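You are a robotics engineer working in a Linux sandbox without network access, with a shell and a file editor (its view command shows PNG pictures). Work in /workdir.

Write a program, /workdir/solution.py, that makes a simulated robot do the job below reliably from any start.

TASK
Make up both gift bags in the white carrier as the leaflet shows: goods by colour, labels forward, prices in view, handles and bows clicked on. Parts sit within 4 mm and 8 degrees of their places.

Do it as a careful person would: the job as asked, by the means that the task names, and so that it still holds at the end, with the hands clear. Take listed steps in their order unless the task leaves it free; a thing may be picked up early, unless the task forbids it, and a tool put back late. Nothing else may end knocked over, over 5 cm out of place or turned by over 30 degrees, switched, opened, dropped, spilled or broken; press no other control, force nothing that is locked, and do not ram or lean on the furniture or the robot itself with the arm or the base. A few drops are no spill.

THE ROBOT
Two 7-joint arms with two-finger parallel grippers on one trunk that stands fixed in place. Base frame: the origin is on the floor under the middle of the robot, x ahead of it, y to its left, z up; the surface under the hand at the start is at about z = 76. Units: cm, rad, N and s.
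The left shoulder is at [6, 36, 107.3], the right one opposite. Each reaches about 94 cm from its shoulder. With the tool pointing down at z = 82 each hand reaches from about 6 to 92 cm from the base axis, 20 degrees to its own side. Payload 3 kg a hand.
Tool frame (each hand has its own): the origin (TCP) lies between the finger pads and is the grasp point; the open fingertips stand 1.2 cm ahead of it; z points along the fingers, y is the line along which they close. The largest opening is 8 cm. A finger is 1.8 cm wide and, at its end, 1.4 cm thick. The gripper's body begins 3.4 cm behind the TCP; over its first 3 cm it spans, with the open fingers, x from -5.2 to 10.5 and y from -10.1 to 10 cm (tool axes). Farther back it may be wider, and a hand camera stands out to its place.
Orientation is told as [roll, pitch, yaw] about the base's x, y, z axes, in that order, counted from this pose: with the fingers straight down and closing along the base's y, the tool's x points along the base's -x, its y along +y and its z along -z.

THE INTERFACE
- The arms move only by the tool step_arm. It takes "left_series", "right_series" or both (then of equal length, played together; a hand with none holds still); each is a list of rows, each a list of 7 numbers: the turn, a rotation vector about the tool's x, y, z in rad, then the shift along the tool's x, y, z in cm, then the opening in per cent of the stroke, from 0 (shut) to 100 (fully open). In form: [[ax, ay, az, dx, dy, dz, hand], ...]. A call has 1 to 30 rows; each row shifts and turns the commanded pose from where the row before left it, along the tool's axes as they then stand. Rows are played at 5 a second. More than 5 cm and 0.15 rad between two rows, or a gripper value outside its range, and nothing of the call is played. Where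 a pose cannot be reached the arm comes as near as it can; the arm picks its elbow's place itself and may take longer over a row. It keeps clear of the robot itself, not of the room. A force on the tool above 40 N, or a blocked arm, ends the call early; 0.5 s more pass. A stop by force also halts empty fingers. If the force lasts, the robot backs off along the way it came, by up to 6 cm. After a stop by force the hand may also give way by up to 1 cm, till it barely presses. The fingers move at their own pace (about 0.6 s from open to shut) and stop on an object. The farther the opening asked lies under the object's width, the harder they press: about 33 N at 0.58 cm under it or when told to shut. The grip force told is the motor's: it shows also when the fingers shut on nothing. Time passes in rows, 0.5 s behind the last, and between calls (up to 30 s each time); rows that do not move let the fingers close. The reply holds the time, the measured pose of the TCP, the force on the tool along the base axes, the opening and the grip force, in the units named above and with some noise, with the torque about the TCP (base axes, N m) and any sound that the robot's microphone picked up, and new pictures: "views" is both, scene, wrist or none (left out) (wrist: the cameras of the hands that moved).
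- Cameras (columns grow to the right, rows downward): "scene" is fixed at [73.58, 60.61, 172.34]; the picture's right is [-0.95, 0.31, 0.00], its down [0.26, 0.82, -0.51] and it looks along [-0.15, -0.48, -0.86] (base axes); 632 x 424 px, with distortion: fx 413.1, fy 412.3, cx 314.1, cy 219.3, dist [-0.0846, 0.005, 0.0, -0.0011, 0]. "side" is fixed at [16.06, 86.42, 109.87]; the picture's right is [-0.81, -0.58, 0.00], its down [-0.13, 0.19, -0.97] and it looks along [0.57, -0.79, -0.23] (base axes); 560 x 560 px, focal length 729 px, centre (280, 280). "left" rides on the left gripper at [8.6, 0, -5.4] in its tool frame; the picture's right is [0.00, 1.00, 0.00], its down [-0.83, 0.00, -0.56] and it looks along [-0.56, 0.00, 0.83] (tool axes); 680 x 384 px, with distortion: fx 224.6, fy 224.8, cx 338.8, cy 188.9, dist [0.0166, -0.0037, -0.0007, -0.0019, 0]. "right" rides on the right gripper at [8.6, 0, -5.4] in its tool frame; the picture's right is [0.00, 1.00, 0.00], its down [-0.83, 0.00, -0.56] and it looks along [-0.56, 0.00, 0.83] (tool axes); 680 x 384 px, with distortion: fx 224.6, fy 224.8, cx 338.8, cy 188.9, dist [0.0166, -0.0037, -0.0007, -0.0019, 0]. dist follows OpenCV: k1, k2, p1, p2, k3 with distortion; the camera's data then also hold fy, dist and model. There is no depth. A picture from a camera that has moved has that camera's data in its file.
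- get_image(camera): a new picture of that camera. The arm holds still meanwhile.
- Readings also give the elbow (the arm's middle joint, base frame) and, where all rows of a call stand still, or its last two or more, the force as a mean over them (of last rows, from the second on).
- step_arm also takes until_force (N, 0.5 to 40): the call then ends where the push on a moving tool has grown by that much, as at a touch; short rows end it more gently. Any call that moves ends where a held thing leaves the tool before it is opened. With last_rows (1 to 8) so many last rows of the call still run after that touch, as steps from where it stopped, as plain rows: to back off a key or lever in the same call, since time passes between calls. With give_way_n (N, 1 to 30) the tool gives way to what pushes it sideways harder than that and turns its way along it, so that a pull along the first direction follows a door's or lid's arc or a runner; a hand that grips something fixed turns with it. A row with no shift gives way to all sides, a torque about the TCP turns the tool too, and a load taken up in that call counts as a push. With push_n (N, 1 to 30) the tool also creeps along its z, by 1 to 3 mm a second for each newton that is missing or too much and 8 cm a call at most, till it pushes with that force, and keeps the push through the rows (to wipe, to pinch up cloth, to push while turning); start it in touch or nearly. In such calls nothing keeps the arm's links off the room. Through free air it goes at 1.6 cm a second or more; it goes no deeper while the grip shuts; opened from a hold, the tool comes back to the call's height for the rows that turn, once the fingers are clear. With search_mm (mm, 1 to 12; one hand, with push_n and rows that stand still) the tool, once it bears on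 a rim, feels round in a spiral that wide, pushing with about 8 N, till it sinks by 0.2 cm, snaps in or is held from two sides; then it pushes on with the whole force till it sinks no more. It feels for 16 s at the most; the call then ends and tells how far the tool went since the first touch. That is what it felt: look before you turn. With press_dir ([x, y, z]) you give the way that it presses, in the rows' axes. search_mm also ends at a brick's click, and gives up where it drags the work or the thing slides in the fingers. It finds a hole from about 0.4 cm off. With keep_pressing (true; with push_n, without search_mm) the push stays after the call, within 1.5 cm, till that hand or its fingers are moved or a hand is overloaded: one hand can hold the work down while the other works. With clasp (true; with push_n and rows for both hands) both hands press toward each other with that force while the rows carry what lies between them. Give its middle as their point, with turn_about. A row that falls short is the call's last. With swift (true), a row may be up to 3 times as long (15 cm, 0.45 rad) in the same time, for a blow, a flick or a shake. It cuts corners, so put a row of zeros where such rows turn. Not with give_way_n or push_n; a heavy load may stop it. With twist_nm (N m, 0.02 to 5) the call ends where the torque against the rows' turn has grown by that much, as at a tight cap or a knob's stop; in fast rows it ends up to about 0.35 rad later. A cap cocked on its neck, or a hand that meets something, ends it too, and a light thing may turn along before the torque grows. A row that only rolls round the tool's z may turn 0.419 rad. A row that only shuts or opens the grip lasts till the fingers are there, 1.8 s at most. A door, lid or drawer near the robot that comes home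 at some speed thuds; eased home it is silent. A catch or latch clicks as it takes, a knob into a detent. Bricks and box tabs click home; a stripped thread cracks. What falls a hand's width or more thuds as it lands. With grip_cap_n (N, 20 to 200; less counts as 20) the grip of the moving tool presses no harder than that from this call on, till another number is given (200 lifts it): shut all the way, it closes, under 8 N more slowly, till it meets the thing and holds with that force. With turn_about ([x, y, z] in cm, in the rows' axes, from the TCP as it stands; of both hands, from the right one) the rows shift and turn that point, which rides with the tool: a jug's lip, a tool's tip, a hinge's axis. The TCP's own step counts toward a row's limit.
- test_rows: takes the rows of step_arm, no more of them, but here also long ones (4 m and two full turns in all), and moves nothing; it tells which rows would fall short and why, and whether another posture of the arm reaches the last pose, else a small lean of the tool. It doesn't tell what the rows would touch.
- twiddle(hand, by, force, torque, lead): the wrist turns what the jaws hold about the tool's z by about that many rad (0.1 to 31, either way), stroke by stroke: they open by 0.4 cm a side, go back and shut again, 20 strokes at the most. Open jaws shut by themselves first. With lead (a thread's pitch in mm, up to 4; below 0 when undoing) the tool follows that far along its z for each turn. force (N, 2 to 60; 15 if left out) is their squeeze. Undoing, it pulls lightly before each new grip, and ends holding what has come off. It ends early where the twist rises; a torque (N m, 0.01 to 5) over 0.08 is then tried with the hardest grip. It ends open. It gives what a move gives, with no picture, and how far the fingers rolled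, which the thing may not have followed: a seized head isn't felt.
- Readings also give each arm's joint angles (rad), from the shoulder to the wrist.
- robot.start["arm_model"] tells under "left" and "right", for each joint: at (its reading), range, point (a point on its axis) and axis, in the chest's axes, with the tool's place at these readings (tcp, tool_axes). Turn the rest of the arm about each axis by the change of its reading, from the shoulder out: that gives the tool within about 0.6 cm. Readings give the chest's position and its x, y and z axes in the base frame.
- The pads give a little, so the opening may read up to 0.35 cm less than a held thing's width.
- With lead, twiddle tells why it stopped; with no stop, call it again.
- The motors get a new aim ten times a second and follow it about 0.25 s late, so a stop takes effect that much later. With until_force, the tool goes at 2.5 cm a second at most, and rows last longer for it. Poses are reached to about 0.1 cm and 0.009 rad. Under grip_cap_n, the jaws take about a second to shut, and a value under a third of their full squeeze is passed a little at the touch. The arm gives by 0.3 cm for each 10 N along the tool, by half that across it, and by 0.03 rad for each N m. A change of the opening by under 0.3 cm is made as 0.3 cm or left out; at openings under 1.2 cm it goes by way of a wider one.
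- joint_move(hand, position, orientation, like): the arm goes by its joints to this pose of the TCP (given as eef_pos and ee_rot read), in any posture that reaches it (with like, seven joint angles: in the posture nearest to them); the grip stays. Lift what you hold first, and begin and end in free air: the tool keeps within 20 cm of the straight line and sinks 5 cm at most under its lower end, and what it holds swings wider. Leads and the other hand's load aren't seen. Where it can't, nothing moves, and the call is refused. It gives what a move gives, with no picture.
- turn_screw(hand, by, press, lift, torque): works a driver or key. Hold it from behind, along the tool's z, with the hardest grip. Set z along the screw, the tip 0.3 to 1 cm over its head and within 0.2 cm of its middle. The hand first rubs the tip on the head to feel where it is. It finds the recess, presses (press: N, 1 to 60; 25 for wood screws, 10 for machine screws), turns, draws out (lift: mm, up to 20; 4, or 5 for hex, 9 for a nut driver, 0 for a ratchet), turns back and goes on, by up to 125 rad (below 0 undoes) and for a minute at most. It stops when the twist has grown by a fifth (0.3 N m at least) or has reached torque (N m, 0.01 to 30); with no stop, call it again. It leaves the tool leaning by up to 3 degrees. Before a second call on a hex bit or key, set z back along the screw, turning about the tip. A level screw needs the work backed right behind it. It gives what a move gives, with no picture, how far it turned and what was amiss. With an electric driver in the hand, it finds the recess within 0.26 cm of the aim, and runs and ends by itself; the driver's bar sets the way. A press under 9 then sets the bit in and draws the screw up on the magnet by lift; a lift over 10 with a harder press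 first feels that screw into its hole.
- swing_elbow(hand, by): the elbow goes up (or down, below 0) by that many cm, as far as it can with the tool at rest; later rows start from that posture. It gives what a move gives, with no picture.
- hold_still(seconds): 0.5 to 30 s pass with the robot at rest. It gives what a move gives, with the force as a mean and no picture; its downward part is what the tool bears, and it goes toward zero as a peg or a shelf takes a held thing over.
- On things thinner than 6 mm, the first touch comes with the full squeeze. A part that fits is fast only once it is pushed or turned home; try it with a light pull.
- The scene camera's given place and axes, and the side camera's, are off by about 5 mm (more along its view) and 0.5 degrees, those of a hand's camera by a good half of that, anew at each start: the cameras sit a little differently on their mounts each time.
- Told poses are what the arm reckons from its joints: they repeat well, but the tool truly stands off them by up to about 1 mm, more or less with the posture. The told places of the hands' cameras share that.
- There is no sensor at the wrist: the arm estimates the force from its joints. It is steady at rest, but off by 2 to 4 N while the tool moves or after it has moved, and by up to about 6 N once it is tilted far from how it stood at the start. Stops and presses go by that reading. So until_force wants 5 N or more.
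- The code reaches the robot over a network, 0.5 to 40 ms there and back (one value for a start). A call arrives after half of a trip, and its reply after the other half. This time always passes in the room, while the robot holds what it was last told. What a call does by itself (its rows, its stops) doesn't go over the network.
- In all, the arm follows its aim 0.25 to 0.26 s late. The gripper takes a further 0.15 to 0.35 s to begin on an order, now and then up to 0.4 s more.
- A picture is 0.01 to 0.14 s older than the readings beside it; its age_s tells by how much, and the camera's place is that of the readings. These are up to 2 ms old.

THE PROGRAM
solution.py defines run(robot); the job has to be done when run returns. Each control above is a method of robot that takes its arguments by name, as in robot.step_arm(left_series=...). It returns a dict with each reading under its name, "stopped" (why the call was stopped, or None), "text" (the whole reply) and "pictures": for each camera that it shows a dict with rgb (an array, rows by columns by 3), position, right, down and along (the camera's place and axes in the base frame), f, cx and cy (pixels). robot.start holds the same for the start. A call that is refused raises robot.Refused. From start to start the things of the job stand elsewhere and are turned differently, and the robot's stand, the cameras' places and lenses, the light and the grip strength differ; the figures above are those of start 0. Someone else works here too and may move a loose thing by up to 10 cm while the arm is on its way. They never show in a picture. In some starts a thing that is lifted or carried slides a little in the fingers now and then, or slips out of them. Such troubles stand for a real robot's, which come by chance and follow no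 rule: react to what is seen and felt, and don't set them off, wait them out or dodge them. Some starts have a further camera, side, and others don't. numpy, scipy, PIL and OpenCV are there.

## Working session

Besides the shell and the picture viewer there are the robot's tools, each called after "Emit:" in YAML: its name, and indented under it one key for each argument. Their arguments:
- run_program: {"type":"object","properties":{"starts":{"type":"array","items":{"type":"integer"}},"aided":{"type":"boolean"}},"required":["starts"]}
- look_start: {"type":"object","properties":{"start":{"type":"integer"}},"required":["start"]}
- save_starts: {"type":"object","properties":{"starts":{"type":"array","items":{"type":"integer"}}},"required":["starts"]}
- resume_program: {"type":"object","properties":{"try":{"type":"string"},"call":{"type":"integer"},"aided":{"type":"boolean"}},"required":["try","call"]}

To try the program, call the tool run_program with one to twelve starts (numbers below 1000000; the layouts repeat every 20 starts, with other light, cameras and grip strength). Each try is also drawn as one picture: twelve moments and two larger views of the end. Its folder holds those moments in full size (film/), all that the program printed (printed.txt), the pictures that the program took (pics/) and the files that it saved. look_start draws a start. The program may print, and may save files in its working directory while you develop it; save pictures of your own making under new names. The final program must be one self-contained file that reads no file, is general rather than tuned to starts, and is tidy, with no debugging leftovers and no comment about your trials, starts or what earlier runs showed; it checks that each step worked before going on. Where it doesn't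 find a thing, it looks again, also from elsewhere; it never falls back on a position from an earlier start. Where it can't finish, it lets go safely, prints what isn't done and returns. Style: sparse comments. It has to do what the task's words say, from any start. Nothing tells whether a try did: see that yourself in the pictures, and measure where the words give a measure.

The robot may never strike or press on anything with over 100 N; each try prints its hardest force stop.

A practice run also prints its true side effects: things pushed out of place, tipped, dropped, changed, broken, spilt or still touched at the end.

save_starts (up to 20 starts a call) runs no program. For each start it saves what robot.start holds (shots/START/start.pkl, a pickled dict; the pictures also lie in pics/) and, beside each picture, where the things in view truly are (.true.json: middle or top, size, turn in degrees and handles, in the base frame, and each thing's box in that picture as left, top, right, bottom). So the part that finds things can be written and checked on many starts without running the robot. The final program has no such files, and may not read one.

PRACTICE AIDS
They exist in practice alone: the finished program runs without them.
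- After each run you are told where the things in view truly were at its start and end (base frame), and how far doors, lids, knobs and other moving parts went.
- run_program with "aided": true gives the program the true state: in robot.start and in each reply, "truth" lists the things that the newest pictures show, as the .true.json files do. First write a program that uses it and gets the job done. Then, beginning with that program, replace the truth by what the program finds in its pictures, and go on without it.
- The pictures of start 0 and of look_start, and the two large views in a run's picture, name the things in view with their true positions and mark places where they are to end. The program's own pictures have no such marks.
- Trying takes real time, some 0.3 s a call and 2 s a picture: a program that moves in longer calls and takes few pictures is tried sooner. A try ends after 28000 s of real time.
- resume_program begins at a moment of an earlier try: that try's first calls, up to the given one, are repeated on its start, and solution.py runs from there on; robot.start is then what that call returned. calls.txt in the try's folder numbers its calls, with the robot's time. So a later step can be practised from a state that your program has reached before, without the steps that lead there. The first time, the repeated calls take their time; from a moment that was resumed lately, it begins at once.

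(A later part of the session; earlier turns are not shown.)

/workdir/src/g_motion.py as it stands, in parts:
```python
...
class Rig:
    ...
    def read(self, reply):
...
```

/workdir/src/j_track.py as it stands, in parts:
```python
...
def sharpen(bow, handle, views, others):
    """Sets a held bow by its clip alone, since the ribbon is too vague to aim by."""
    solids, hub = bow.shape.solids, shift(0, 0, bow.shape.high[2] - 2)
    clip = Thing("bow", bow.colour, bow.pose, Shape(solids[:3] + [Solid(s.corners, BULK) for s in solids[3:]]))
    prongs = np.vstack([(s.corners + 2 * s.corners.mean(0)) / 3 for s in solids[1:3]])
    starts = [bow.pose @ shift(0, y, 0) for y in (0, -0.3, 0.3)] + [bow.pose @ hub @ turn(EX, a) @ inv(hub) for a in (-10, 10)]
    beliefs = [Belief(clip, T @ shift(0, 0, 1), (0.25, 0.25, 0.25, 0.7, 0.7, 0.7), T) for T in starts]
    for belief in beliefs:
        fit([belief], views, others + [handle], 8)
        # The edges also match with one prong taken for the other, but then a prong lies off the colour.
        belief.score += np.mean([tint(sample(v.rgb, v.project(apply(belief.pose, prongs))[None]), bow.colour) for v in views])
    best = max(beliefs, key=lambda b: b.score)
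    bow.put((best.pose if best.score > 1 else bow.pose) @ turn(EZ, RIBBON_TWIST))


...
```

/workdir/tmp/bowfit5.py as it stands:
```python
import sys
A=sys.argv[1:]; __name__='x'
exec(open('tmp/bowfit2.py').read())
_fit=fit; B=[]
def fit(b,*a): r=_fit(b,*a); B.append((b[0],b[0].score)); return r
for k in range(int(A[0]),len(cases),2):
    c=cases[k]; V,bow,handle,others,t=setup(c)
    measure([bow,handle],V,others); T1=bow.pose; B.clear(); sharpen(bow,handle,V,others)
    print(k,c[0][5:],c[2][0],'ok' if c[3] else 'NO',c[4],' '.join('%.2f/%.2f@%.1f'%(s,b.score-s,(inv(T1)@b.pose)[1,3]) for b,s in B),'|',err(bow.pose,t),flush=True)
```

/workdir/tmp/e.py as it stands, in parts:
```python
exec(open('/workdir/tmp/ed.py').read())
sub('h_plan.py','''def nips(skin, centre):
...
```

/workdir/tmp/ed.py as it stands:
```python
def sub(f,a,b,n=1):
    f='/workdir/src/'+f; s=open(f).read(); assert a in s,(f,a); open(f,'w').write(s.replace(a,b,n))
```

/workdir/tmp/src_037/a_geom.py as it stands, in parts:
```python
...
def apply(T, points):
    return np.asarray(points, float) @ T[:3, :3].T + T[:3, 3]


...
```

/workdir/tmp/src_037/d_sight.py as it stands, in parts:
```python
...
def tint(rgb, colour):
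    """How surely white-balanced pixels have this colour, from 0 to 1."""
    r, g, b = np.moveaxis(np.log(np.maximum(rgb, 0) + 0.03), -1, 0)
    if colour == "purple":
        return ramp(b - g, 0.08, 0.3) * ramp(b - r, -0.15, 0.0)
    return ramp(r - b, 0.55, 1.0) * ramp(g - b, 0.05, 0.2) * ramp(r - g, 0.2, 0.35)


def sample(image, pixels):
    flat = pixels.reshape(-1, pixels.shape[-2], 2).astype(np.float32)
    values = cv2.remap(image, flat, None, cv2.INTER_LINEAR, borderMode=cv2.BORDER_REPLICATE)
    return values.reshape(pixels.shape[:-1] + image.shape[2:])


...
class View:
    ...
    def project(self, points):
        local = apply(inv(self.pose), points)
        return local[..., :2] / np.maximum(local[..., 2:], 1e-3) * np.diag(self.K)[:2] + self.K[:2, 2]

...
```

```bash
cd /workdir && cat src/j_track.py | head -78 && cat src/k_work.py
```

```text
# ---------------------------------------------------------------- keeping track of things

# How far (cm, degrees) a thing may be off, along and about the table's axes, or the tool's if it is held.
RESTING, LYING, SHIFTED = (0.25, 0.25, 0.1, 0.3, 0.3, 1.5), (0.25, 0.25, 0.2, 2, 2, 2), (1, 1, 0.05, 0.3, 0.3, 6)
GRIPPED, SLIPPED, RELEASED = (0.2, 0.1, 0.2, 1.2, 2, 2), (1, 0.2, 1, 3, 15, 6), (0.2, 0.2, 0.15, 2, 2, 2.5)
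GLANCED, SPONGY = (0.12, 0.12, 0.05, 0.2, 0.2, 0.4), (0.3, 0.3, 0.3, 3, 3, 3)
# The outline of a held pouf tells less about how it is turned than the fingers do.
ROUNDED, SLID = (0.2, 0.1, 0.2, 0.8, 0.8, 1.2), (1, 0.2, 1, 0.8, 0.8, 1.2)
# The least share of its edges that pictures bear out for a thing that is where it is thought to be.
SEEN = {"leaflet": 0.3, "carrier": 0.62, "tote": 0.42, "flag": 0.5, "pouf": 0.5, "gel": 0.33, "mist": 0.38,
        "handle": 0.42, "bow": 0.3}
# A squeezed bow's outline is turned by so many degrees against its clip.
RIBBON_TWIST = 2


def levelled(pose):
    return upright(*pose[:3, 3], heading(pose[:3, 0]))


def slips(part):
    """Poses that a part may have slid or swung to between the fingers: the likely ones, and the others."""
    tool = part.holder.pose
    sag = unit(tool[2, :3] * (-1, 0, -1))
    likely, others = ([frame(far * sag) @ turn(EY, side * angle) for far in (0, 1, 2) for angle in angles for side in (1, -1)]
                      for angles in ((14, 32), (48, 64, 80)))
    likely += [frame(sag), frame(2 * sag), turn(EX, 16), turn(EX, -16)]
    others += [turn(EX, a) @ turn(EY, b) for a in (-32, -16, 16, 32) for b in (-32, -14, 14, 32)]
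    return [[tool @ move @ part.holder.grip for move in moves] for moves in (likely, others)]


def track(thing, views, others, spread=None):
    """The belief that a thing has stayed put, unless a wider search explains the views clearly better."""
    held = thing.holder is not None
    anchor = thing.holder.pose if held else frame(thing.middle)
    if spread is None and held:
        spread = {"bow": SPONGY, "pouf": ROUNDED}.get(thing.kind, GRIPPED)
    elif spread is None:
        spread = RESTING if spread_for(thing, thing.pose) is UPRIGHT else LYING

    def trial(spread, start, reach):
        belief = Belief(thing, anchor, spread, start)
        fit([belief], views, others, reach)
        return belief

    if spread is GLANCED:
        return trial(spread, thing.pose, 8)
    wide, ample = (SLID, 0.5) if thing.kind == "pouf" else (SLIPPED, max(0.48, SEEN.get(thing.kind, 0) + 0.12))
    stayed, rivals = trial(spread, thing.pose, 8), [trial(wide if held else SHIFTED, thing.pose, 20)]
    for poses, enough in zip(slips(thing), (ample, SEEN[thing.kind])) if held else ():
        if max(b.score for b in (stayed, *rivals)) < enough:
            rivals += [trial(SLIPPED, T, 14) for T in poses]
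    if thing.kind == "pouf" and thing.host and stayed.score < SEEN["pouf"]:
        rivals += [trial(TUMBLED, thing.pose @ shift(0, 0, 1.5) @ turn(EX, -a) @ shift(0, 0, -1.5), 14) for a in (20, 35)]
    best = max(rivals, key=lambda b: b.score)
    return trial(spread, best.pose, 8) if best.score > stayed.score + 0.08 and best.support > stayed.support else stayed


def measure(things, views, others, spreads=None):
    """Updates things that the same views show, above all with respect to each other; returns those that are missed."""
    beliefs = []
    for thing, spread in zip(things, spreads or [None] * len(things)):
        beliefs.append(track(thing, views, others + [t for t in things if t is not thing], spread))
    if len(beliefs) > 1:
        fit(beliefs, views, others, 5, 0.1)
    missed = []
    for belief in beliefs[::-1]:
        thing = belief.thing
        held, crowded = (0.55, 0.75) if thing.kind == "tote" else (0.85, 1)
        thing.clarity = belief.score / SEEN[thing.kind] / (held if thing.holder else crowded if len(thing.guests) > 1 else 1)
        if thing.clarity >= 1:
            thing.put(belief.pose)
        if thing.clarity < 1 and belief.support > 20 * belief.score or belief.support < 5:
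            missed.append(thing)
    return missed[::-1]




# ---------------------------------------------------------------- handling the parts

# How high above its seat a part meets the rim that it has to pass.
ENTRY = {"tote": 1.45, "flag": 2.5, "pouf": 2.5, "gel": 9.05, "mist": 9.05, "handle": 2.55, "bow": 1.2}
CLICKING = ("handle", "bow")
SETBACKS = 4


class Astray(Trouble):
    """A thing is not where it was thought to be."""

    def __init__(self, thing, what):
        super().__init__(f"the {thing.name} {what}")
        self.thing = thing


def grips(arm, grasp):
    least = 0.3 if grasp.use == SHIFTS else 0.45 * grasp.width - 0.03
    return least < arm.width < grasp.width + 0.8 and (arm.opening == 0 or arm.squeeze > 1)


def sidesteps(kind):
    """The small changes of place to try in turn for a part that sticks; the first and the last are none."""
    along, across = ([frame(s * 0.17 * axis) for s in (1, -1)] for axis in (EX, EY))
    about = [turn(EZ, s * (1.3 if kind in ("tote", "handle") else 4)) for s in (1, -1)]
    return [np.eye(4), *across, *(about if kind == "bow" else along), *(across if kind == "bow" else about), np.eye(4)]


class Job:
    def __init__(self, rig):
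        self.rig, self.shunned, self.redone, self.trusted, self.inspected = rig, [], [], None, None

    def measure(self, views, *things, spreads=None):
        return measure(things, views, self.rig.known(*things), spreads)

    def expect(self, views, *things, spreads=None):
        """Measures things that must be there. One that was just found anew, or shows dimly in a hand, is trusted once."""
        trusted, self.trusted = self.trusted, None
        for thing in self.measure(views, *things, spreads=spreads):
            if thing is not trusted:
                self.trusted = thing if thing.holder and thing.clarity > 0.75 else None
                raise Astray(thing, "is not where it was")

    def look(self, thing, points, count, distance, views=()):
        """More pictures of a thing, by the nearer free hand if it can take them."""
        rig, found = self.rig, []
        for arm in sorted(rig.arms, key=lambda arm: -arm.side * thing.middle[1]):
            if len(found) < max(2, count - 1) and not arm.load:
                if not arm.other.load:
                    rig.clear(arm)
                found += glances(rig, arm, points, [thing], count - len(found), distance, from_above, [*views, *found])
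        return [*views, *found]

    def seek(self, thing):
        """Looks for a thing round where it was last; if it has gone from there, all over the table."""
        rig, line = self.rig, [thing]
        if thing.pose is None:
            found = find(thing, circuit(rig, 2), rig.known(), fallen=True)
        else:
            while line[0].host:
                line.insert(0, line[0].host)
            rig.withdraw()
            with rig.wary([lathe([(13, 0), (13, thing.shape.high[2])], BULK, 12)], shift(*thing.middle[:2], TABLE)):
                before, views = line[0].pose, self.look(line[0], ring(*thing.middle[:2], TABLE + 4, 7, 12), 5, 26)
            found = not any(t.adrift or self.measure(views, t) for t in line) and within(line[0], before, 1.5, 180)
            found = found or audit(rig, views + circuit(rig), thing)
            if thing.host and not within(thing, thing.host.pose @ thing.seat, 0.8, 8):
                thing.placed = False
        if not found:
            thing.lodge(None)
            thing.pose, thing.adrift = None, False
            raise Trouble(f"the {thing.name} was not found")
        self.trusted = thing

    def inspect(self, part):
        """Finds a part's pose anew from close by, for those that can lie in ways that look alike from afar."""
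        before, views = part.pose, self.look(part, dots(part), 5, 2.4 * part.shape.radius)
        others = self.rig.known(part)
        lead = refined(part, before, views, others, spread_for(part, before)).score - SURE[part.kind] - 0.05
        if not find(part, views, others, max(lead, 0)) or not within(part, before, 4, 181):
            part.put(before)
            self.expect(views, part)
        self.inspected = part.pose

    def nip(self, arm, grasp):
        """Closes the jaws on a bow's edges till they press lightly; squeezed hard, it would twist and jam on a finger."""
        for opening in np.arange(grasp.width - 1, 3.4, -0.5):
            self.rig.set_jaws(arm, opening)
            self.rig.play(arm, [], 2)
            if arm.squeeze > 2.5:
                return

    def take(self, arm, part, grasp):
        """Shuts the hand on a part that it stands off from."""
        rig, goal = self.rig, part.pose @ grasp.frame
        for away, speed, force in ((STANDOFF - 1.5, 6, None), (1.5, 2.5, 7), (0, 1.5, 6)):
            # The force reading is rough, so a touch counts only if it comes twice.
            target = goal @ shift(0, 0, -away)
            if all(apart(arm.pose, target)[0] > 0.4 and rig.creep(arm, target, speed, until_force=force) for _ in range(2)):
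                break
        if apart(arm.pose, goal)[0] < 0.4:
            if part.kind == "bow" and grasp.use == SHIFTS:
                self.nip(arm, grasp)
            else:
                rig.set_jaws(arm, 0)
            if grips(arm, grasp):
                part.lodge(None)
                arm.load, arm.grasp, part.holder = part, grasp, arm
                part.put(part.pose)
                part.squash(arm.width / grasp.width)
                return
        self.shunned.append((arm, grasp))
        rig.set_jaws(arm, grasp.opening)
        rig.slide(arm, goal @ shift(0, 0, -STANDOFF), 6)
        raise Astray(part, "could not be taken")

    def let_go(self, arm):
        arm.disown()
        self.rig.set_jaws(arm, arm.grasp.opening)
        self.rig.slide(arm, arm.aim @ shift(0, 0, -STANDOFF), 6)

    def still_held(self, arm):
        part = arm.load
        if part and not grips(arm, arm.grasp):
            part.adrift = True
            self.let_go(arm)
            raise Astray(part, "slipped out of the hand")

    def stand_off(self, arm, part, grasp):
        arm.opening = grasp.opening
        if not self.rig.reach(arm, part.pose @ grasp.frame @ shift(0, 0, -STANDOFF)):
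            self.shunned.append((arm, grasp))
            raise Trouble(f"no free way for the {arm.name} hand")

    def fetch(self, part, step):
        rig, arm, lift = self.rig, step.arm, lift_of(part)
        rig.clear(arm)
        self.stand_off(arm, part, step.grasp)
        self.expect([rig.shoot(arm)], part, spreads=[GLANCED])
        part.origin = part.pose
        self.take(arm, part, step.grasp)
        rig.must(rig.slide(arm, moved(arm.aim, (0, 0, lift)), 5))
        self.still_held(arm)

    def drag(self, part, step):
        rig, arm, touch = self.rig, step.arm, part.pose @ step.grasp.frame
        rig.clear(arm)
        self.stand_off(arm, part, step.grasp)
        any(rig.creep(arm, moved(touch, (0, 0, height)), speed, until_force=force)
            for height, speed, force in ((2, 4, None), (-0.8, 1.5, 6)))
        rig.slide(arm, moved(arm.aim, (step.pose - part.pose)[:3, 3]), 2.5, until_force=20, push_n=9,
                  press_dir=(-arm.aim[2, :3]).tolist())
        rig.slide(arm, moved(arm.aim, (0, 0, 4)), 4, still=2)
        arm.aim, part.pose, part.adrift = arm.pose, step.pose, True
        self.seek(part)

    def carry(self, part, pose):
        arm = part.holder
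        self.rig.clear(arm)
        self.rig.must(not self.rig.reach(arm, pose @ inv(arm.grip)) and f"no free way for the {part.name}")
        self.still_held(arm)

    def watch(self, part, host=None, drop=0):
        """Measures a held part by pictures from both hands; tells whether it is held much as was thought."""
        rig, arm, before = self.rig, part.holder, part.pose
        things, count, wish = [part, host] if host else [part], 2, from_aside
        points = np.vstack([dots(part)] + [dots(t, t.shape.high[2] - 3) for t in things[1:]])
        subjects, aiming = things, host and part.kind == "bow"
        if aiming:
            points, subjects, count = apply(part.pose, ring(0, 0, 0.6, 1.2, 16)), [host], 3
            wish = lambda ways: 2 * from_aside(ways) + 1.5 * (ways @ host.pose[:3, 1]) ** 2
        elif part.kind in BOTTLES:
            wish = lambda ways: from_aside(ways) + 1.2 * ways @ part.pose[:3, 1]
        sweep = [Thing("hand", None, moved(arm.pose, (0, 0, -f * drop)), PALM) for f in (0.5, 1)]
        views = [rig.shoot(arm)]
        views += glances(rig, arm.other, points, subjects, count, 17, wish, views, sweep)
        self.still_held(arm)
        if not part.faced:
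            self.measure(views, part)
            orient(part, views, rig.known(part))
        self.expect(views, *things)
        if aiming:
            sharpen(part, host, views, rig.known(*things))
        return within(part, before, 1.5, 10)

    def rest(self, part, pose, careful=True):
        rig, arm, lift = self.rig, part.holder, LIFT[part.kind]
        self.carry(part, moved(pose, (0, 0, lift)))
        careful = careful and standing(pose)
        if careful and not self.watch(part, drop=lift):
            return
        any(rig.creep(arm, moved(pose, (0, 0, height)) @ inv(arm.grip), speed, until_force=6)
            for height, speed in ((lift - 0.5, 2.5), (1, 2.5), (-1, 1)))
        self.let_go(arm)
        part.put(moved(pose, (part.pose - pose)[:3, 3] * (1, 1, 0)))
        if careful:
            self.expect([rig.shoot(a) for a in rig.arms], part)

    def hand_over(self, part, step):
        rig, giver, taker = self.rig, part.holder, part.holder.other
        self.carry(part, step.pose)
        if self.watch(part) and passable(giver.grasp._replace(frame=inv(giver.grip)), step.taken, step.slack):
            self.stand_off(taker, part, step.taken)
            self.still_held(giver)
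            self.expect([rig.shoot(a) for a in rig.arms], part, spreads=[GLANCED])
            self.take(taker, part, step.taken)
            self.let_go(giver)
            self.still_held(taker)

    def lower(self, part, goal):
        """Lets a part down over the goal till it touches; returns how high above the goal that is."""
        rig, arm, entry = self.rig, part.holder, ENTRY[part.kind]
        height = lambda: part.pose[2, 3] - goal[2, 3]
        for level, speed in ((height(), 2.5), (entry + 1.2, 2.5), (entry + 0.3, 1.5), (entry - 0.8, 1), (0.7, 2.5), (-1, 1)):
            for _ in range(4):
                stop = level < height() + 0.3 and rig.creep(arm, moved(goal, (0, 0, level)) @ inv(arm.grip), speed, until_force=6)
                if not rig.fell_short(stop):
                    break
            if stop:
                break
        self.still_held(arm)
        return height()

    def press(self, part, clicks):
        """Presses a part home, harder each time; tells whether it has clicked or else withstands a light pull."""
        rig, arm = self.rig, part.holder
        for force in (13, 21, 31):
            if rig.clicks == clicks:
                rig.slide(arm, moved(arm.aim, (0, 0, -0.4 - force / 12)), 0.8, until_force=force)
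        if rig.clicks > clicks:
            return True
        home, loads = arm.pose, []
        for height in (0.1, 1):
            rig.slide(arm, moved(home, (0, 0, height)), 1, still=3)
            loads.append(arm.force[2])
        rig.slide(arm, home, 1, until_force=12)
        return loads[1] < min(loads[0], 0) - 3.5

    def insert(self, part, goal):
        """Lets a lined-up part down into its seat, and presses it home if it is to click; tells whether it went."""
        rig, arm, clicks, least = self.rig, part.holder, self.rig.clicks, np.inf
        for sidestep in sidesteps(part.kind):
            if np.isfinite(least):
                rig.must(rig.slide(arm, moved(arm.aim, (0, 0, 0.8)), 2.5))
            height = self.lower(part, goal @ sidestep)
            if height < 0.45 or rig.clicks > clicks:
                break
            if height < least - 0.12:
                least, goal = height, goal @ sidestep
        if part.kind in CLICKING:
            return rig.clicks > clicks or -0.7 < height < 0.95 and self.press(part, clicks)
        return -0.7 < height < 0.45

    def seat(self, part, host, seat):
        rig, arm, hover, before = self.rig, part.holder, HOVER[part.kind], host.pose
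        self.carry(part, moved(host.pose @ seat, (0, 0, hover)))
        steady = self.watch(part, host, hover)
        host.put(levelled(host.pose))
        if not within(host, before, 0.7, 5):
            host.put(before)
            raise Astray(host, "has moved")
        if steady and not part.faced:
            part.put(part.pose @ turn(EZ, 120 if part.kind == "mist" else 180))
        elif steady:
            goal = host.pose @ seat
            rig.must(rig.creep(arm, moved(goal, (0, 0, hover)) @ inv(arm.grip)))
            if not self.insert(part, goal):
                rig.slide(arm, moved(arm.aim, (0, 0, hover - part.pose[2, 3] + goal[2, 3])), 4)
                raise Trouble(f"the {part.name} did not go in")
            self.let_go(arm)
            if not self.verify(part, host, seat, part.kind in CLICKING):
                raise Astray(part, "is not in its seat")

    def dropped_in(self, part, host, seat, clicked):
        """Looks whether a part that slipped out over its seat has dropped into it."""
        goal = host.pose @ seat
        if np.linalg.norm((part.pose - goal)[:2, 3]) > 1.5:
            return False
        part.put(goal)
        if part.kind in BOTTLES:
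            orient(part, self.look(part, dots(part), 4, 20), self.rig.known(part))
        part.adrift = not self.verify(part, host, seat, clicked)
        if part.adrift or part.kind in CLICKING and not clicked:
            part.lodge(*(None, None) if part.adrift else (host, seat))
        return not part.adrift

    def verify(self, part, host, seat, fast):
        """Tells whether a part is in its seat. If it isn't fast there, and sits askew, it is to be set anew, twice at most."""
        part.lodge(host, seat)
        views, left, stood = [self.rig.shoot(a) for a in self.rig.arms], part.pose, host.pose
        for closer in (False, True):
            if closer:
                host.put(stood)
                part.put(left)
                views = self.look(part, dots(part, part.shape.middle[2]), 3, 17, views)
            lost = part in self.measure(views, part, host, spreads=(RELEASED, None))
            host.put(levelled(host.pose))
            part.placed = fast or not lost and within(part, host.pose @ seat, 0.3 if part.kind == "pouf" else 0.7, 6)
            part.askew = not part.placed
            if part.placed:
                return True
        part.placed = self.redone.count(part) > 1 and not lost
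        self.redone.append(part)
        return not lost

    def jolted(self, bottle):
        """Looks at the loose goods next to a bottle that has toppled; tells whether any have to be set anew."""
        near = [t for t in self.rig.known() if t.placed and t.kind in ("flag", "pouf")
                and np.linalg.norm((t.middle - bottle.middle)[:2]) < 20]
        for part in near:
            part.adrift = not self.verify(part, part.host, part.seat, False)
        return not all(part.placed for part in near)

    def advance(self, part, host, seat):
        """Plans a part's way anew, and does the first step of it."""
        vague = part.kind == "bow" or not part.faced or not standing(part.pose)
        if vague and not (part.holder or part.host) and part.pose is not self.inspected:
            self.inspect(part)
        step = plan(self.rig, part, host and host.pose @ seat, self.shunned)
        if step is None:
            raise Astray(part, "cannot be handled as it is")
        if step.action == "drag":
            self.drag(part, step)
        elif not part.holder:
            self.fetch(part, step)
        elif step.action == "rest":
            self.rest(part, step.pose)
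        elif step.action == "pass":
            self.hand_over(part, step)
        else:
            self.seat(part, host, seat)

    def install(self, part, host=None, seat=None):
        """Works a part into its seat or, with no host, onto its foot."""
        self.shunned, astray, setbacks, clicks = [], part if part.pose is None or part.adrift else None, 0, self.rig.clicks
        for _ in range(25):
            try:
                if part.holder and setbacks:
                    self.rig.play(part.holder, [], 3)
                    self.still_held(part.holder)
                if astray is part and host and part.adrift and self.dropped_in(part, host, seat, self.rig.clicks > clicks):
                    astray = None
                if astray and not astray.holder:
                    fell = astray.adrift and astray.kind in BOTTLES
                    self.seek(astray)
                    if fell and not standing(astray.pose) and self.jolted(astray):
                        break
                astray = None
                if part.placed if host else not part.holder and standing(part.pose):
                    return
                if host and host.kind != "carrier" and not host.placed:
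                    break
                self.advance(part, host, seat)
            except Trouble as trouble:
                print(trouble)
                astray, setbacks = getattr(trouble, "thing", None), setbacks + 1
                if part.pose is None or host and host.pose is None or setbacks > SETBACKS:
                    break
        if part.holder:
            self.put_down(part)

    def put_down(self, part):
        """Frees the hand: at a bare place, or where the part came from, or else on whatever lies below."""
        rig, arm, step = self.rig, part.holder, plan(self.rig, part, None)
        with suppress(Trouble):
            self.rest(part, step.pose if step else part.origin, careful=False)
        if arm.load:
            for _ in range(2):
                rig.slide(arm, moved(arm.aim, (0, 0, TABLE - dots(part)[:, 2].min() - 1)), 2.5, until_force=6)
            self.let_go(arm)
        part.adrift = True
```

```bash
cd /workdir && cat src/m_main.py src/i_look.py; cat tmp/tr.py
```

```text
# ---------------------------------------------------------------- the job

Task = namedtuple("Task", "stage parts host seat")


def tasks(rig, named):
    """What the leaflet shows, in its order: for each seat the parts that will do, and the thing that it is in."""
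    left, right = colours_shown(named["leaflet"], rig.overview)
    found = [Task(1, [named[f"{colour} tote"]], named["carrier"], pocket)
             for colour, pocket in ((right, POCKETS[1]), (left, POCKETS[0]))]
    order = [(2, kind, colour) for colour in (right, left) for kind in ("flag", "pouf")]
    order += [(stage, kind, colour) for stage, kind in ((3, "gel"), (3, "mist"), (4, "handle"), (5, "bow"))
              for colour in (left, right)]
    for stage, kind, colour in order:
        parts = [t for t in rig.things if t.kind == kind and t.colour in (None, colour)]
        found.append(Task(stage, parts, named[f"{colour} {'handle' if kind == 'bow' else 'tote'}"], SEAT[kind]))
    return found


def is_done(task):
    return any(part.host is task.host and part.placed for part in task.parts)


def is_ready(task):
    return task.host.pose is not None and (task.host.placed or task.stage == 1)


def handiest(rig, task):
    def cost(part):
        step = part.pose is not None and plan(rig, part, task.host.pose @ task.seat)
        return step.cost if step else np.inf
    free = [part for part in task.parts if part.host is task.host] or [part for part in task.parts if not part.placed]
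    return min(free, key=cost) if len(free) > 1 else free[0]


def work(rig, todo):
    job, tries = Job(rig), np.zeros(len(todo))
    # A lying bottle is stood up first, while the bags are not yet in the way.
    for bottle in rig.known():
        if bottle.kind in BOTTLES and not standing(bottle.pose):
            job.install(bottle)
    while True:
        due = [i for i, task in enumerate(todo) if tries[i] < 3 and is_ready(task) and not is_done(task)]
        if not due:
            return
        i = min(due, key=lambda i: (todo[i].stage, tries[i]))
        tries[i] += 1
        job.install(handiest(rig, todo[i]), todo[i].host, todo[i].seat)


def run(robot):
    rig, todo = Rig(robot), []
    try:
        take_stock(rig)
        named = {t.name: t for t in rig.things}
        rig.must(named["leaflet"].pose is None and "the leaflet was not found")
        todo = tasks(rig, named)
        work(rig, todo)
    except Trouble as trouble:
        print(trouble)
    with suppress(Trouble):
        rig.withdraw()
    undone = [f"{task.parts[0].name} onto {task.host.name}" for task in todo if not is_done(task)]
    undone += [f"the {thing.name} sits askew" for thing in rig.things if thing.placed and thing.askew]
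    print("Both bags are made up." if todo and not undone else "Not done: " + (", ".join(undone) or "both bags"))


# ---------------------------------------------------------------- choosing where to look from

# Eye, target and roll of the left camera's first round of the table; the right one's is its mirror image.
ROUND = [((44, 52, 105), (72, 32, 78), 0), ((62, 46, 113), (70, 36, 76), 0), ((37, 26, 100), (75, 28, 81), 0),
         ((66, 22, 114), (72, 29, 76), 30), ((46, 4, 104), (72, 26, 79), 0), ((62, 8, 112), (71, 8, 76), 0),
         ((43, 16, 103), (70, -6, 78), 0), ((56, 34, 116), (70, 14, 78), -50)]


@lru_cache(None)
def stations(distance):
    """Tool frames round a target at the origin, and the directions of their cameras from it."""
    frames, toward = [], []
    for azimuth, elevation in itertools.product(range(0, 360, 15), (8, 22, 36, 52, 70)):
        way = (turn(EZ, azimuth) @ turn(EY, -elevation))[:3, 0]
        for scale, roll, raised in itertools.product((1, 1.35, 1.8), (0, 180), (0, 18)):
            frames.append(facing(way * distance * scale, (0, 0, 0), roll, raised))
            toward.append(way * scale)
    return np.array(frames), np.array(toward)


def viewpoints(rig, arm, points, subjects, wish, distance, space):
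    """Free tool frames and postures from which the camera sees the points; the wish rates directions to the eye."""
    frames, ways = stations(distance)
    cost = wish(unit(ways)) + 2 * (np.linalg.norm(ways, axis=1) - 1)
    frames = shift(*points.mean(0)) @ frames
    wrists = frames[:, :3, 3] - 20.7 * frames[:, :3, 2]
    room = np.minimum(space.ball_room(wrists), space.ball_room((wrists + 2 * frames[:, :3, 3]) / 3) + 3)
    cost[(np.linalg.norm(wrists - SHOULDER[arm.name], axis=1) > 79) | (frames[:, 2, 2] > 0.2) | (room < 2)] = np.inf
    index = np.argsort(cost)[:min(300, np.isfinite(cost).sum())]
    if not len(index):
        return []
    q, ok = postures(arm.name, frames[index], 0.1)
    cost = cost[index] + strain(q) + 0.12 * np.linalg.norm(q - arm.joints, axis=1)
    cost[~ok | (space.arm_room(q) < 2)] = np.inf
    bodies = [(t.shape, t.pose) for t in rig.known(*subjects)] + arm.other.bodies()
    found = []
    for i in np.argsort(cost)[:np.isfinite(cost).sum()]:
        T = frames[index[i]]
        if len(found) > 2 and cost[i] >= found[2][0]:
            break
        room = space.hand_room(T, 8)
        if room > 1.7:
            eye = T @ CAMERA
            local, hidden = apply(inv(eye), points), np.zeros(len(points), bool)
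            for shape, pose in (*bodies, (fingers(8), T)):
                hidden |= shape.hides(pose, eye[:3, 3], points, 0.2)
            hidden |= (np.abs(local[:, :2]) > local[:, 2:] * (1.4, 0.75)).any(1)
            if hidden.mean() < 0.7:
                found = sorted(found + [(cost[i] + 5 * hidden.mean() + 3 - room, T, q[i])], key=lambda f: f[0])
    return [f[1:] for f in found[:3]]


def glances(rig, arm, points, subjects, count, distance=17, wish=None, taken=(), also=()):
    """Pictures of the points from places that differ from each other and from those of the views taken."""
    views, space = [], rig.space(arm, also=also)
    arm.opening = 8.0
    for _ in range(count):
        used = [unit(v.pose[:3, 3] - points.mean(0)) for v in (*taken, *views)]
        rate = lambda ways: (wish(ways) if wish else 0) + sum((4 * np.clip(ways @ u, 0, 1) ** 2 for u in used), 0 * ways[:, 0])
        if any(rig.reach(arm, *spot) for spot in viewpoints(rig, arm, points, subjects, rate, distance, space)):
            views.append(rig.shoot(arm))
    return views


def from_aside(ways):
    return 3 * ways[:, 2] ** 2


def from_above(ways):
    return 6 * (ways[:, 2] - 0.7) ** 2


def dots(thing, low=-np.inf, high=np.inf):
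    """A few points spread over a thing, between two heights of its own."""
    skin = thing.shape.skin
    skin = skin[(skin[:, 2] >= low) & (skin[:, 2] <= high)]
    return apply(thing.pose, skin[::max(1, len(skin) // 40)])


def clutter(leaflet):
    """The crowded ends of the table, which the leaflet stands among."""
    zones = [((86, 100), (-24, 20), (0, 33)), ((79, 88), (-28, -19), (0, 12)), ((78, 92), (5, 30), (0, 32)),
             ((70, 80), (7, 22), (0, 9)), ((-40, -21), (3, 20), (0, 32))]
    return Thing("clutter", None, leaflet.pose, Shape([box(*zone) for zone in zones], step=2.5))


def circuit(rig, lift=0):
    """A round of pictures, taken from above and in front of anything that may stand on the table."""
    views, arms = [], [arm for arm in rig.arms if not arm.load]
    if rig.known():
        rig.withdraw()
    for arm in arms:
        if arm.pose[0, 3] > 42:
            rig.must(rig.slide(arm, moved(arm.aim, (0, 0, max(0, 113 - arm.aim[2, 3]))), 20))
    with rig.wary([box((49, 110), (-80, 70), (TABLE, 97.5)), box((78, 110), (-80, 70), (TABLE, 109))]):
        rig.park(arms[-1])
        for arm in arms:
            mirror, arm.opening = np.array([1, arm.side, 1]), 8.0
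            for eye, target, roll in ROUND:
                if rig.reach(arm, facing(np.add(eye, (0, 2 * lift, lift)) * mirror, target * mirror, roll * arm.side)):
                    views.append(rig.shoot(arm))
            rig.park(arm)
    return views


def take_stock(rig):
    """Calibrates the cameras and finds the things of the job, the plainest first, with a second round if one is missed."""
    wanted = [Thing(kind) for kind in ("leaflet", "carrier", "flag", "flag")]
    wanted += [Thing(kind, colour) for kind in ("tote", "mist", "gel", "pouf", "handle", "bow") for colour in COLOURS]
    rig.things, rig.overview = wanted, circuit(rig)
    calibrate(rig.arms, rig.overview)
    for lift, margin in ((0, 0.17), (0, 0.16), (0, 0.08), (0, 0), (3, 0)):
        missed = [t for t in wanted if t.pose is None]
        if missed and lift:
            rig.overview += circuit(rig, lift)
        for thing in missed:
            find(thing, rig.overview, rig.known(), margin)
    for kind, held, slots in (("tray", "flag", FLAG_SLOTS), ("board", "handle", HANDLE_SLOTS)):
        rig.things.append(find_stand(kind, [t for t in rig.known() if t.kind == held], slots, rig.overview, rig.known()))
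    survey_table(rig)


def survey_table(rig):
    """Notes the table's front edge, and its crowded ends."""
    rig.fences = [clutter(t) for t in rig.known() if t.kind == "leaflet"]
    xs = np.arange(42.0, 70)
    level = np.isfinite(ground(rig, np.array([(x, y, TABLE) for x in xs for y in range(-20, 21, 2)]))).reshape(len(xs), -1)
    rig.brink = xs[np.argmax(level.mean(1) > 0.5)]
import sys,re,glob
# tr.py RUN START [from-regex [to-regex]] [-v]
a=[x for x in sys.argv[1:] if x[:1]!='-']; v='-v' in sys.argv; q='-q' in sys.argv
L=open('/workdir/runs/%03d_start%s/trace.txt'%(int(a[0]),a[1])).read().split('\n')
i=next((k for k,l in enumerate(L) if re.search(a[2] if len(a)>2 else 'INSTALL',l)),0)
j=next((k for k,l in enumerate(L) if k>i and len(a)>3 and re.search(a[3],l)),len(L))
for l in L[i:j]:
    l=re.sub(r"(left|right) joints allow a turn about the tool's z of: \[[^\]]*\]( / )?",'',l)
    l=re.sub(r"stopped in row (\d+) \(\w+ hand\): the force on the tool changed by as much as was asked",r'TOUCH r\1',l).replace("'until_force': ",'uf').replace('tilt ','t')
    l=l.replace("; the commanded pose now lies on the row's line, as far along as the tool got",'')
    l=re.sub(r'(?<=\S) +',' ',l).replace('[ ','[')
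    if not v and l.startswith('  #') and ('view' in l or 1) and not re.search(r'TOUCH|stop|click|thud|sound|push_n|short|left the|\] w [\d.]+ \S',l): continue
    if q and (l.startswith('    fit') or l.startswith('checkpoint')): continue
    print(l[:330])
```

```bash
cd /workdir && python - <<'E'
exec(open('tmp/ed.py').read())
sub('j_track.py','''    for belief in beliefs:
        fit([belief], views, others + [handle], 8)
        # The edges also match with one prong taken for the other, but then a prong lies off the colour.
        belief.score += np.mean([tint(sample(v.rgb, v.project(apply(belief.pose, prongs))[None]), bow.colour) for v in views])
''','''    for belief, doubt in zip(beliefs, (0, 0, 0, 0.12, 0.12)):
        fit([belief], views, others + [handle], 8)
        # The edges also match with one prong taken for the other, but then a prong lies off the colour.
        tints = [tint(sample(v.rgb, v.project(apply(belief.pose, prongs))[None]), bow.colour) for v in views]
        belief.score += np.mean(tints) - doubt
''')
E
nproc; (timeout 560 python tmp/bowfit5.py 0 > tmp/bf5_0.txt 2>&1 &  timeout 560 python tmp/bowfit5.py 1 > tmp/bf5_1.txt 2>&1 ; wait); cat tmp/bf5_0.txt tmp/bf5_1.txt | sort -n | awk '{print $1,$2,$3,$4,$5,$(NF-6),$(NF-5),$(NF-4),$(NF-3),$(NF-2),$(NF-1),$NF}' | grep -E "^(18|52|107|72|137|138|139|140) "; cat tmp/bowfit2.py
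```

```text
2
18 019_start87 p ok 1 | [-0.1 -0. -0. ] y-0 t6/4
52 020_start118 o ok 1 0.41/0.48@0.2 | [-0.1 -0.4 0.2] y3 t3/3
72 021_start128 o NO 6 0.64/0.74@0.9 | [-0.1 -0.2 -0.1] y6 t10/7
107 025_start160 p ok 1 | [-0.1 -0.2 0. ] y0 t6/3
137 040_start201 p NO 2 [ 0.3 -0. 0. ] y-4 t9/12
138 040_start201 p NO 2 0.45/0.76@0.9 | [0.1 0. 0.1] y-2 t10/11
139 040_start201 p NO 2 0.50/0.68@0.8 | [-0.1 -0.1 -0.1] y-4 t12/11
140 040_start201 p NO 2 | [ 0.1 -0.1 0.1] y-2 t10/11
exec(open('tmp/lib.py').read())
cases=pickle.load(open('tmp/bowcases.pkl','rb'))
def setup(c):
    run,ids,col,ok,n,S=c; V=[]
    for s in S:
        h=s['hand']; o='left' if h=='right' else 'right'; L=Lens(); L.fix,L.white=s['lens']
        V.append(View(dict(s['pic'],rgb=cv2.imdecode(s['png'],1)),L,[(fingers(round(s['widths'][h],1)),s['poses'][h]),(fingers(round(s['widths'][o],1)),s['poses'][o]),(PALM,s['poses'][o])]))
    s=S[-1]; things=[Thing(*t) for t in s['things']]; bow=[t for t in things if t.name==col+' bow'][0]; handle=[t for t in things if t.name==col+' handle'][0]
    arm=Arm(S[0]['hand']); arm.pose=s['poses'][arm.name]; bow.holder=arm; arm.load=bow; bow.put(bow.pose); bow.squash(s['widths'][arm.name]/3.8)
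    tr=[t for x in S for t in x['truth'] or [] if t['name']==col+' clip bow']
    return V,bow,handle,[t for t in things if t not in(bow,handle)],tr[-1] if tr else None
def err(T,t):
    if t is None: return ''
    return '%s y%.0f t%.0f/%d'%((apply(T,(0,0,t['size'][2]/2))-t['centre']).round(1),(heading(T[:3,0])-t['yaw']+180)%360-180,np.degrees(np.arccos(T[2,2])),t['tilt'])
if __name__=='__main__':
  for k in range(int(sys.argv[1]),len(cases),2):
    c=cases[k]; V,bow,handle,others,t=setup(c); T0=bow.pose
    measure([bow,handle],V,others); T1=bow.pose; c1=bow.clarity*.3*.85
    solids=bow.shape.solids; clip=Thing('bow',bow.colour,T1,Shape(solids[:3]+[Solid(s.corners,BULK) for s in solids[3:]])); R=[]
    for a in (-12,-6,0,6,12):
        start=T1@shift(0,0,5)@turn(EX,a)@shift(0,0,-5)
        b=Belief(clip,start@shift(0,0,1),(0.25,0.25,0.25,0.7,0.7,0.7),start); fit([b],V,others+[handle],8); R.append(b)
    sharpen(bow,handle,V,others); T2=bow.pose; best=max(R,key=lambda b:b.score)
    print(k,c[0][5:],c[2][0],'ok' if c[3] else 'NO',c[4],'s%.2f'%c1,' '.join('%.2f@%.1f'%(b.score,(inv(T2)@b.pose)[1,3]) for b in R),'|',err(T2,t),'|',err(best.pose,t),flush=True)
```

```bash
cd /workdir && python tmp/tr.py 40 215 "INSTALL purple bow" "INSTALL orange bow" -q | cut -c1-220 | head -70
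```

```text
    find leaflet True s4.35 [78.19 24.73 76.07|-0.1 -0.3 -90.1] 
    find carrier True s2.46 [66.39 5.62 76.15|0.0 -0.2 -82.7] 
    find flag True s1.39 [74.91 29.38 76.86|-3.4 0.3 -88.1] 
    find flag True s1.26 [69.35 29.21 76.94|-3.7 -0.2 -88.6] 
    find purple tote True s0.63 [71.00 44.95 76.80|-0.2 -0.1 -88.7] 
    find orange tote True s0.57 [57.22 44.62 76.90|-0.1 -0.1 -88.7] 
    find purple mist True s0.55 [66.19 -28.37 76.99|-0.2 -0.1 -92.9] 
    find orange mist True s0.66 [59.20 -29.35 77.02|0.1 0.4 -87.2] 
    find purple gel True s0.57 [57.58 -36.75 76.94|-0.6 -0.5 -94.1] 
    find orange gel True s0.63 [65.93 -36.90 76.93|-0.1 -0.2 -91.7] 
    find purple pouf True s0.94 [54.99 29.62 76.89|-0.3 -0.1 -87.5] 
    find orange pouf True s0.90 [62.68 29.85 76.82|0.3 0.1 -90.2] 
    find purple handle True s0.65 [75.96 -27.82 76.90|-0.3 -0.1 -92.0] 
    find orange handle True s0.63 [81.45 -28.00 76.86|-0.2 -0.2 -91.9] 
    find purple bow True s0.68 [51.22 -18.23 77.76|83.5 1.5 77.7] 
    find orange bow True s0.65 [67.78 -19.73 77.78|-83.4 -0.1 -163.7] 
ORANGE TOTE INSTALL
 orange tote fetch left seat c1.4 w0.3 [-6.30 2.20 7.20|180.0 0.0 -90.0]
   !! fetch Astray the orange tote is not where it was
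 orange tote seek
 orange tote fetch left seat c1.4 w0.3 [-6.30 2.20 7.20|180.0 0.0 -90.0]
 orange tote seat
  #107 229.7 l 10 {uf6} [69.02 3.47 84.29] F [-1.9 -0.1 -0.9] w 0.3 TOUCH r8
   height 0.02
 orange tote verify
 = orange tote [0.07 0.05 0.04|0.0 -0.2 0.0] True real 496s
PURPLE TOTE INSTALL
 purple tote fetch left seat c2.5 w0.3 [6.30 2.20 7.20|180.0 0.0 -90.0]
 purple tote seat
  #133 279.2 l 10 {uf6} [68.25 8.26 84.32] F [-2.2 -1.6 0.3] w 0.3 TOUCH r7
   height -0.02
 purple tote verify
 = purple tote [0.02 -0.05 -0.00|-0.1 -0.2 0.0] True real 564s
PURPLE HANDLE INSTALL
 purple handle fetch right pass c6.3 w0.5 [-5.78 0.00 14.78|180.0 45.0 180.0]
 purple handle hand_over right pass c3.9 w0.5 [-5.71 -0.04 14.73|-180.0 44.6 179.7]
 purple handle seat
  #175 386.4 l 10 {uf6} [65.23 14.24 99.68] F [-1.3 -0.1 1.3] w 0.61 TOUCH r6
   height 0.23
  #176 388.1 l 11 {uf13} [65.22 14.28 99.57] F [-0.5 0.2 1.5] w 0.61 heard: snap / TOUCH r6
 purple handle verify
 = purple handle [-0.06 0.06 -0.09|0.1 0.2 0.1] True real 726s
ORANGE HANDLE INSTALL
 orange handle fetch right seat c0.6 w0.5 [0.00 0.00 15.80|180.0 0.0 0.0]
 orange handle seat
  #203 434.8 r 10 {uf6} [67.64 -3.07 99.65] F [0.1 -1. 2.3] w 0.49 TOUCH r7
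   height 0.08
  #204 437.0 r 11 {uf13} [67.68 -3.13 99.53] F [-0.3 1.4 1.7] w 0.49 heard: snap / TOUCH r8
 orange handle verify
 = orange handle [-0.20 0.09 -0.05|0.4 2.4 0.1] True real 790s
PURPLE BOW INSTALL
 purple bow inspect
    find purple bow False s0.53 err [0.03 -0.06 0.05] yaw 0.5 t84.0/80
 purple bow fetch left pass c4.8 w1.8 [0.00 0.49 0.05|0.0 78.2 -90.0]
 purple bow hand_over left pass c3.4 w1.8 [-0.04 0.44 0.07|-0.8 78.5 -90.8]
 purple bow seat
  #264 586.4 r 10 {uf6} [65.99 14.02 105.25] F [-0.3 0.5 1.1] w 3.31 TOUCH r4
   height 0.71
  #268 591.6 r 7 {uf6} [66.13 14.09 105.21] F [0.1 0.7 0.8] w 3.31 TOUCH r7
   height 0.68
  #272 596.1 r 7 {uf6} [65.74 13.99 105.78] F [0.3 0.9 1.8] w 3.31 TOUCH r5
   height 1.25
  #276 600.8 r 7 {uf6} [65.88 14.07 105.78] F [-0.8 -1.4 1.9] w 3.31 TOUCH r5
   height 1.24
  #282 608.4 r 9 {uf6} [65.94 13.96 105.03] F [0.9 0.1 2.5] w 3.31 TOUCH r5
   height 0.49
  #287 614.4 r 9 {uf6} [66.14 14.04 104.85] F [-0.5 -0.1 3.1] w 3.31 TOUCH r5
   height 0.31
  #288 617.2 r 11 {uf13} [66.01 14.04 104.52] F [-1.4 0. 4.1] w 3.31 TOUCH r11
  #289 620.1 r 15 {uf21} [66.09 14.02 104.6 ] F [0.6 0.5 4.9] w 3.31 TOUCH r12
```

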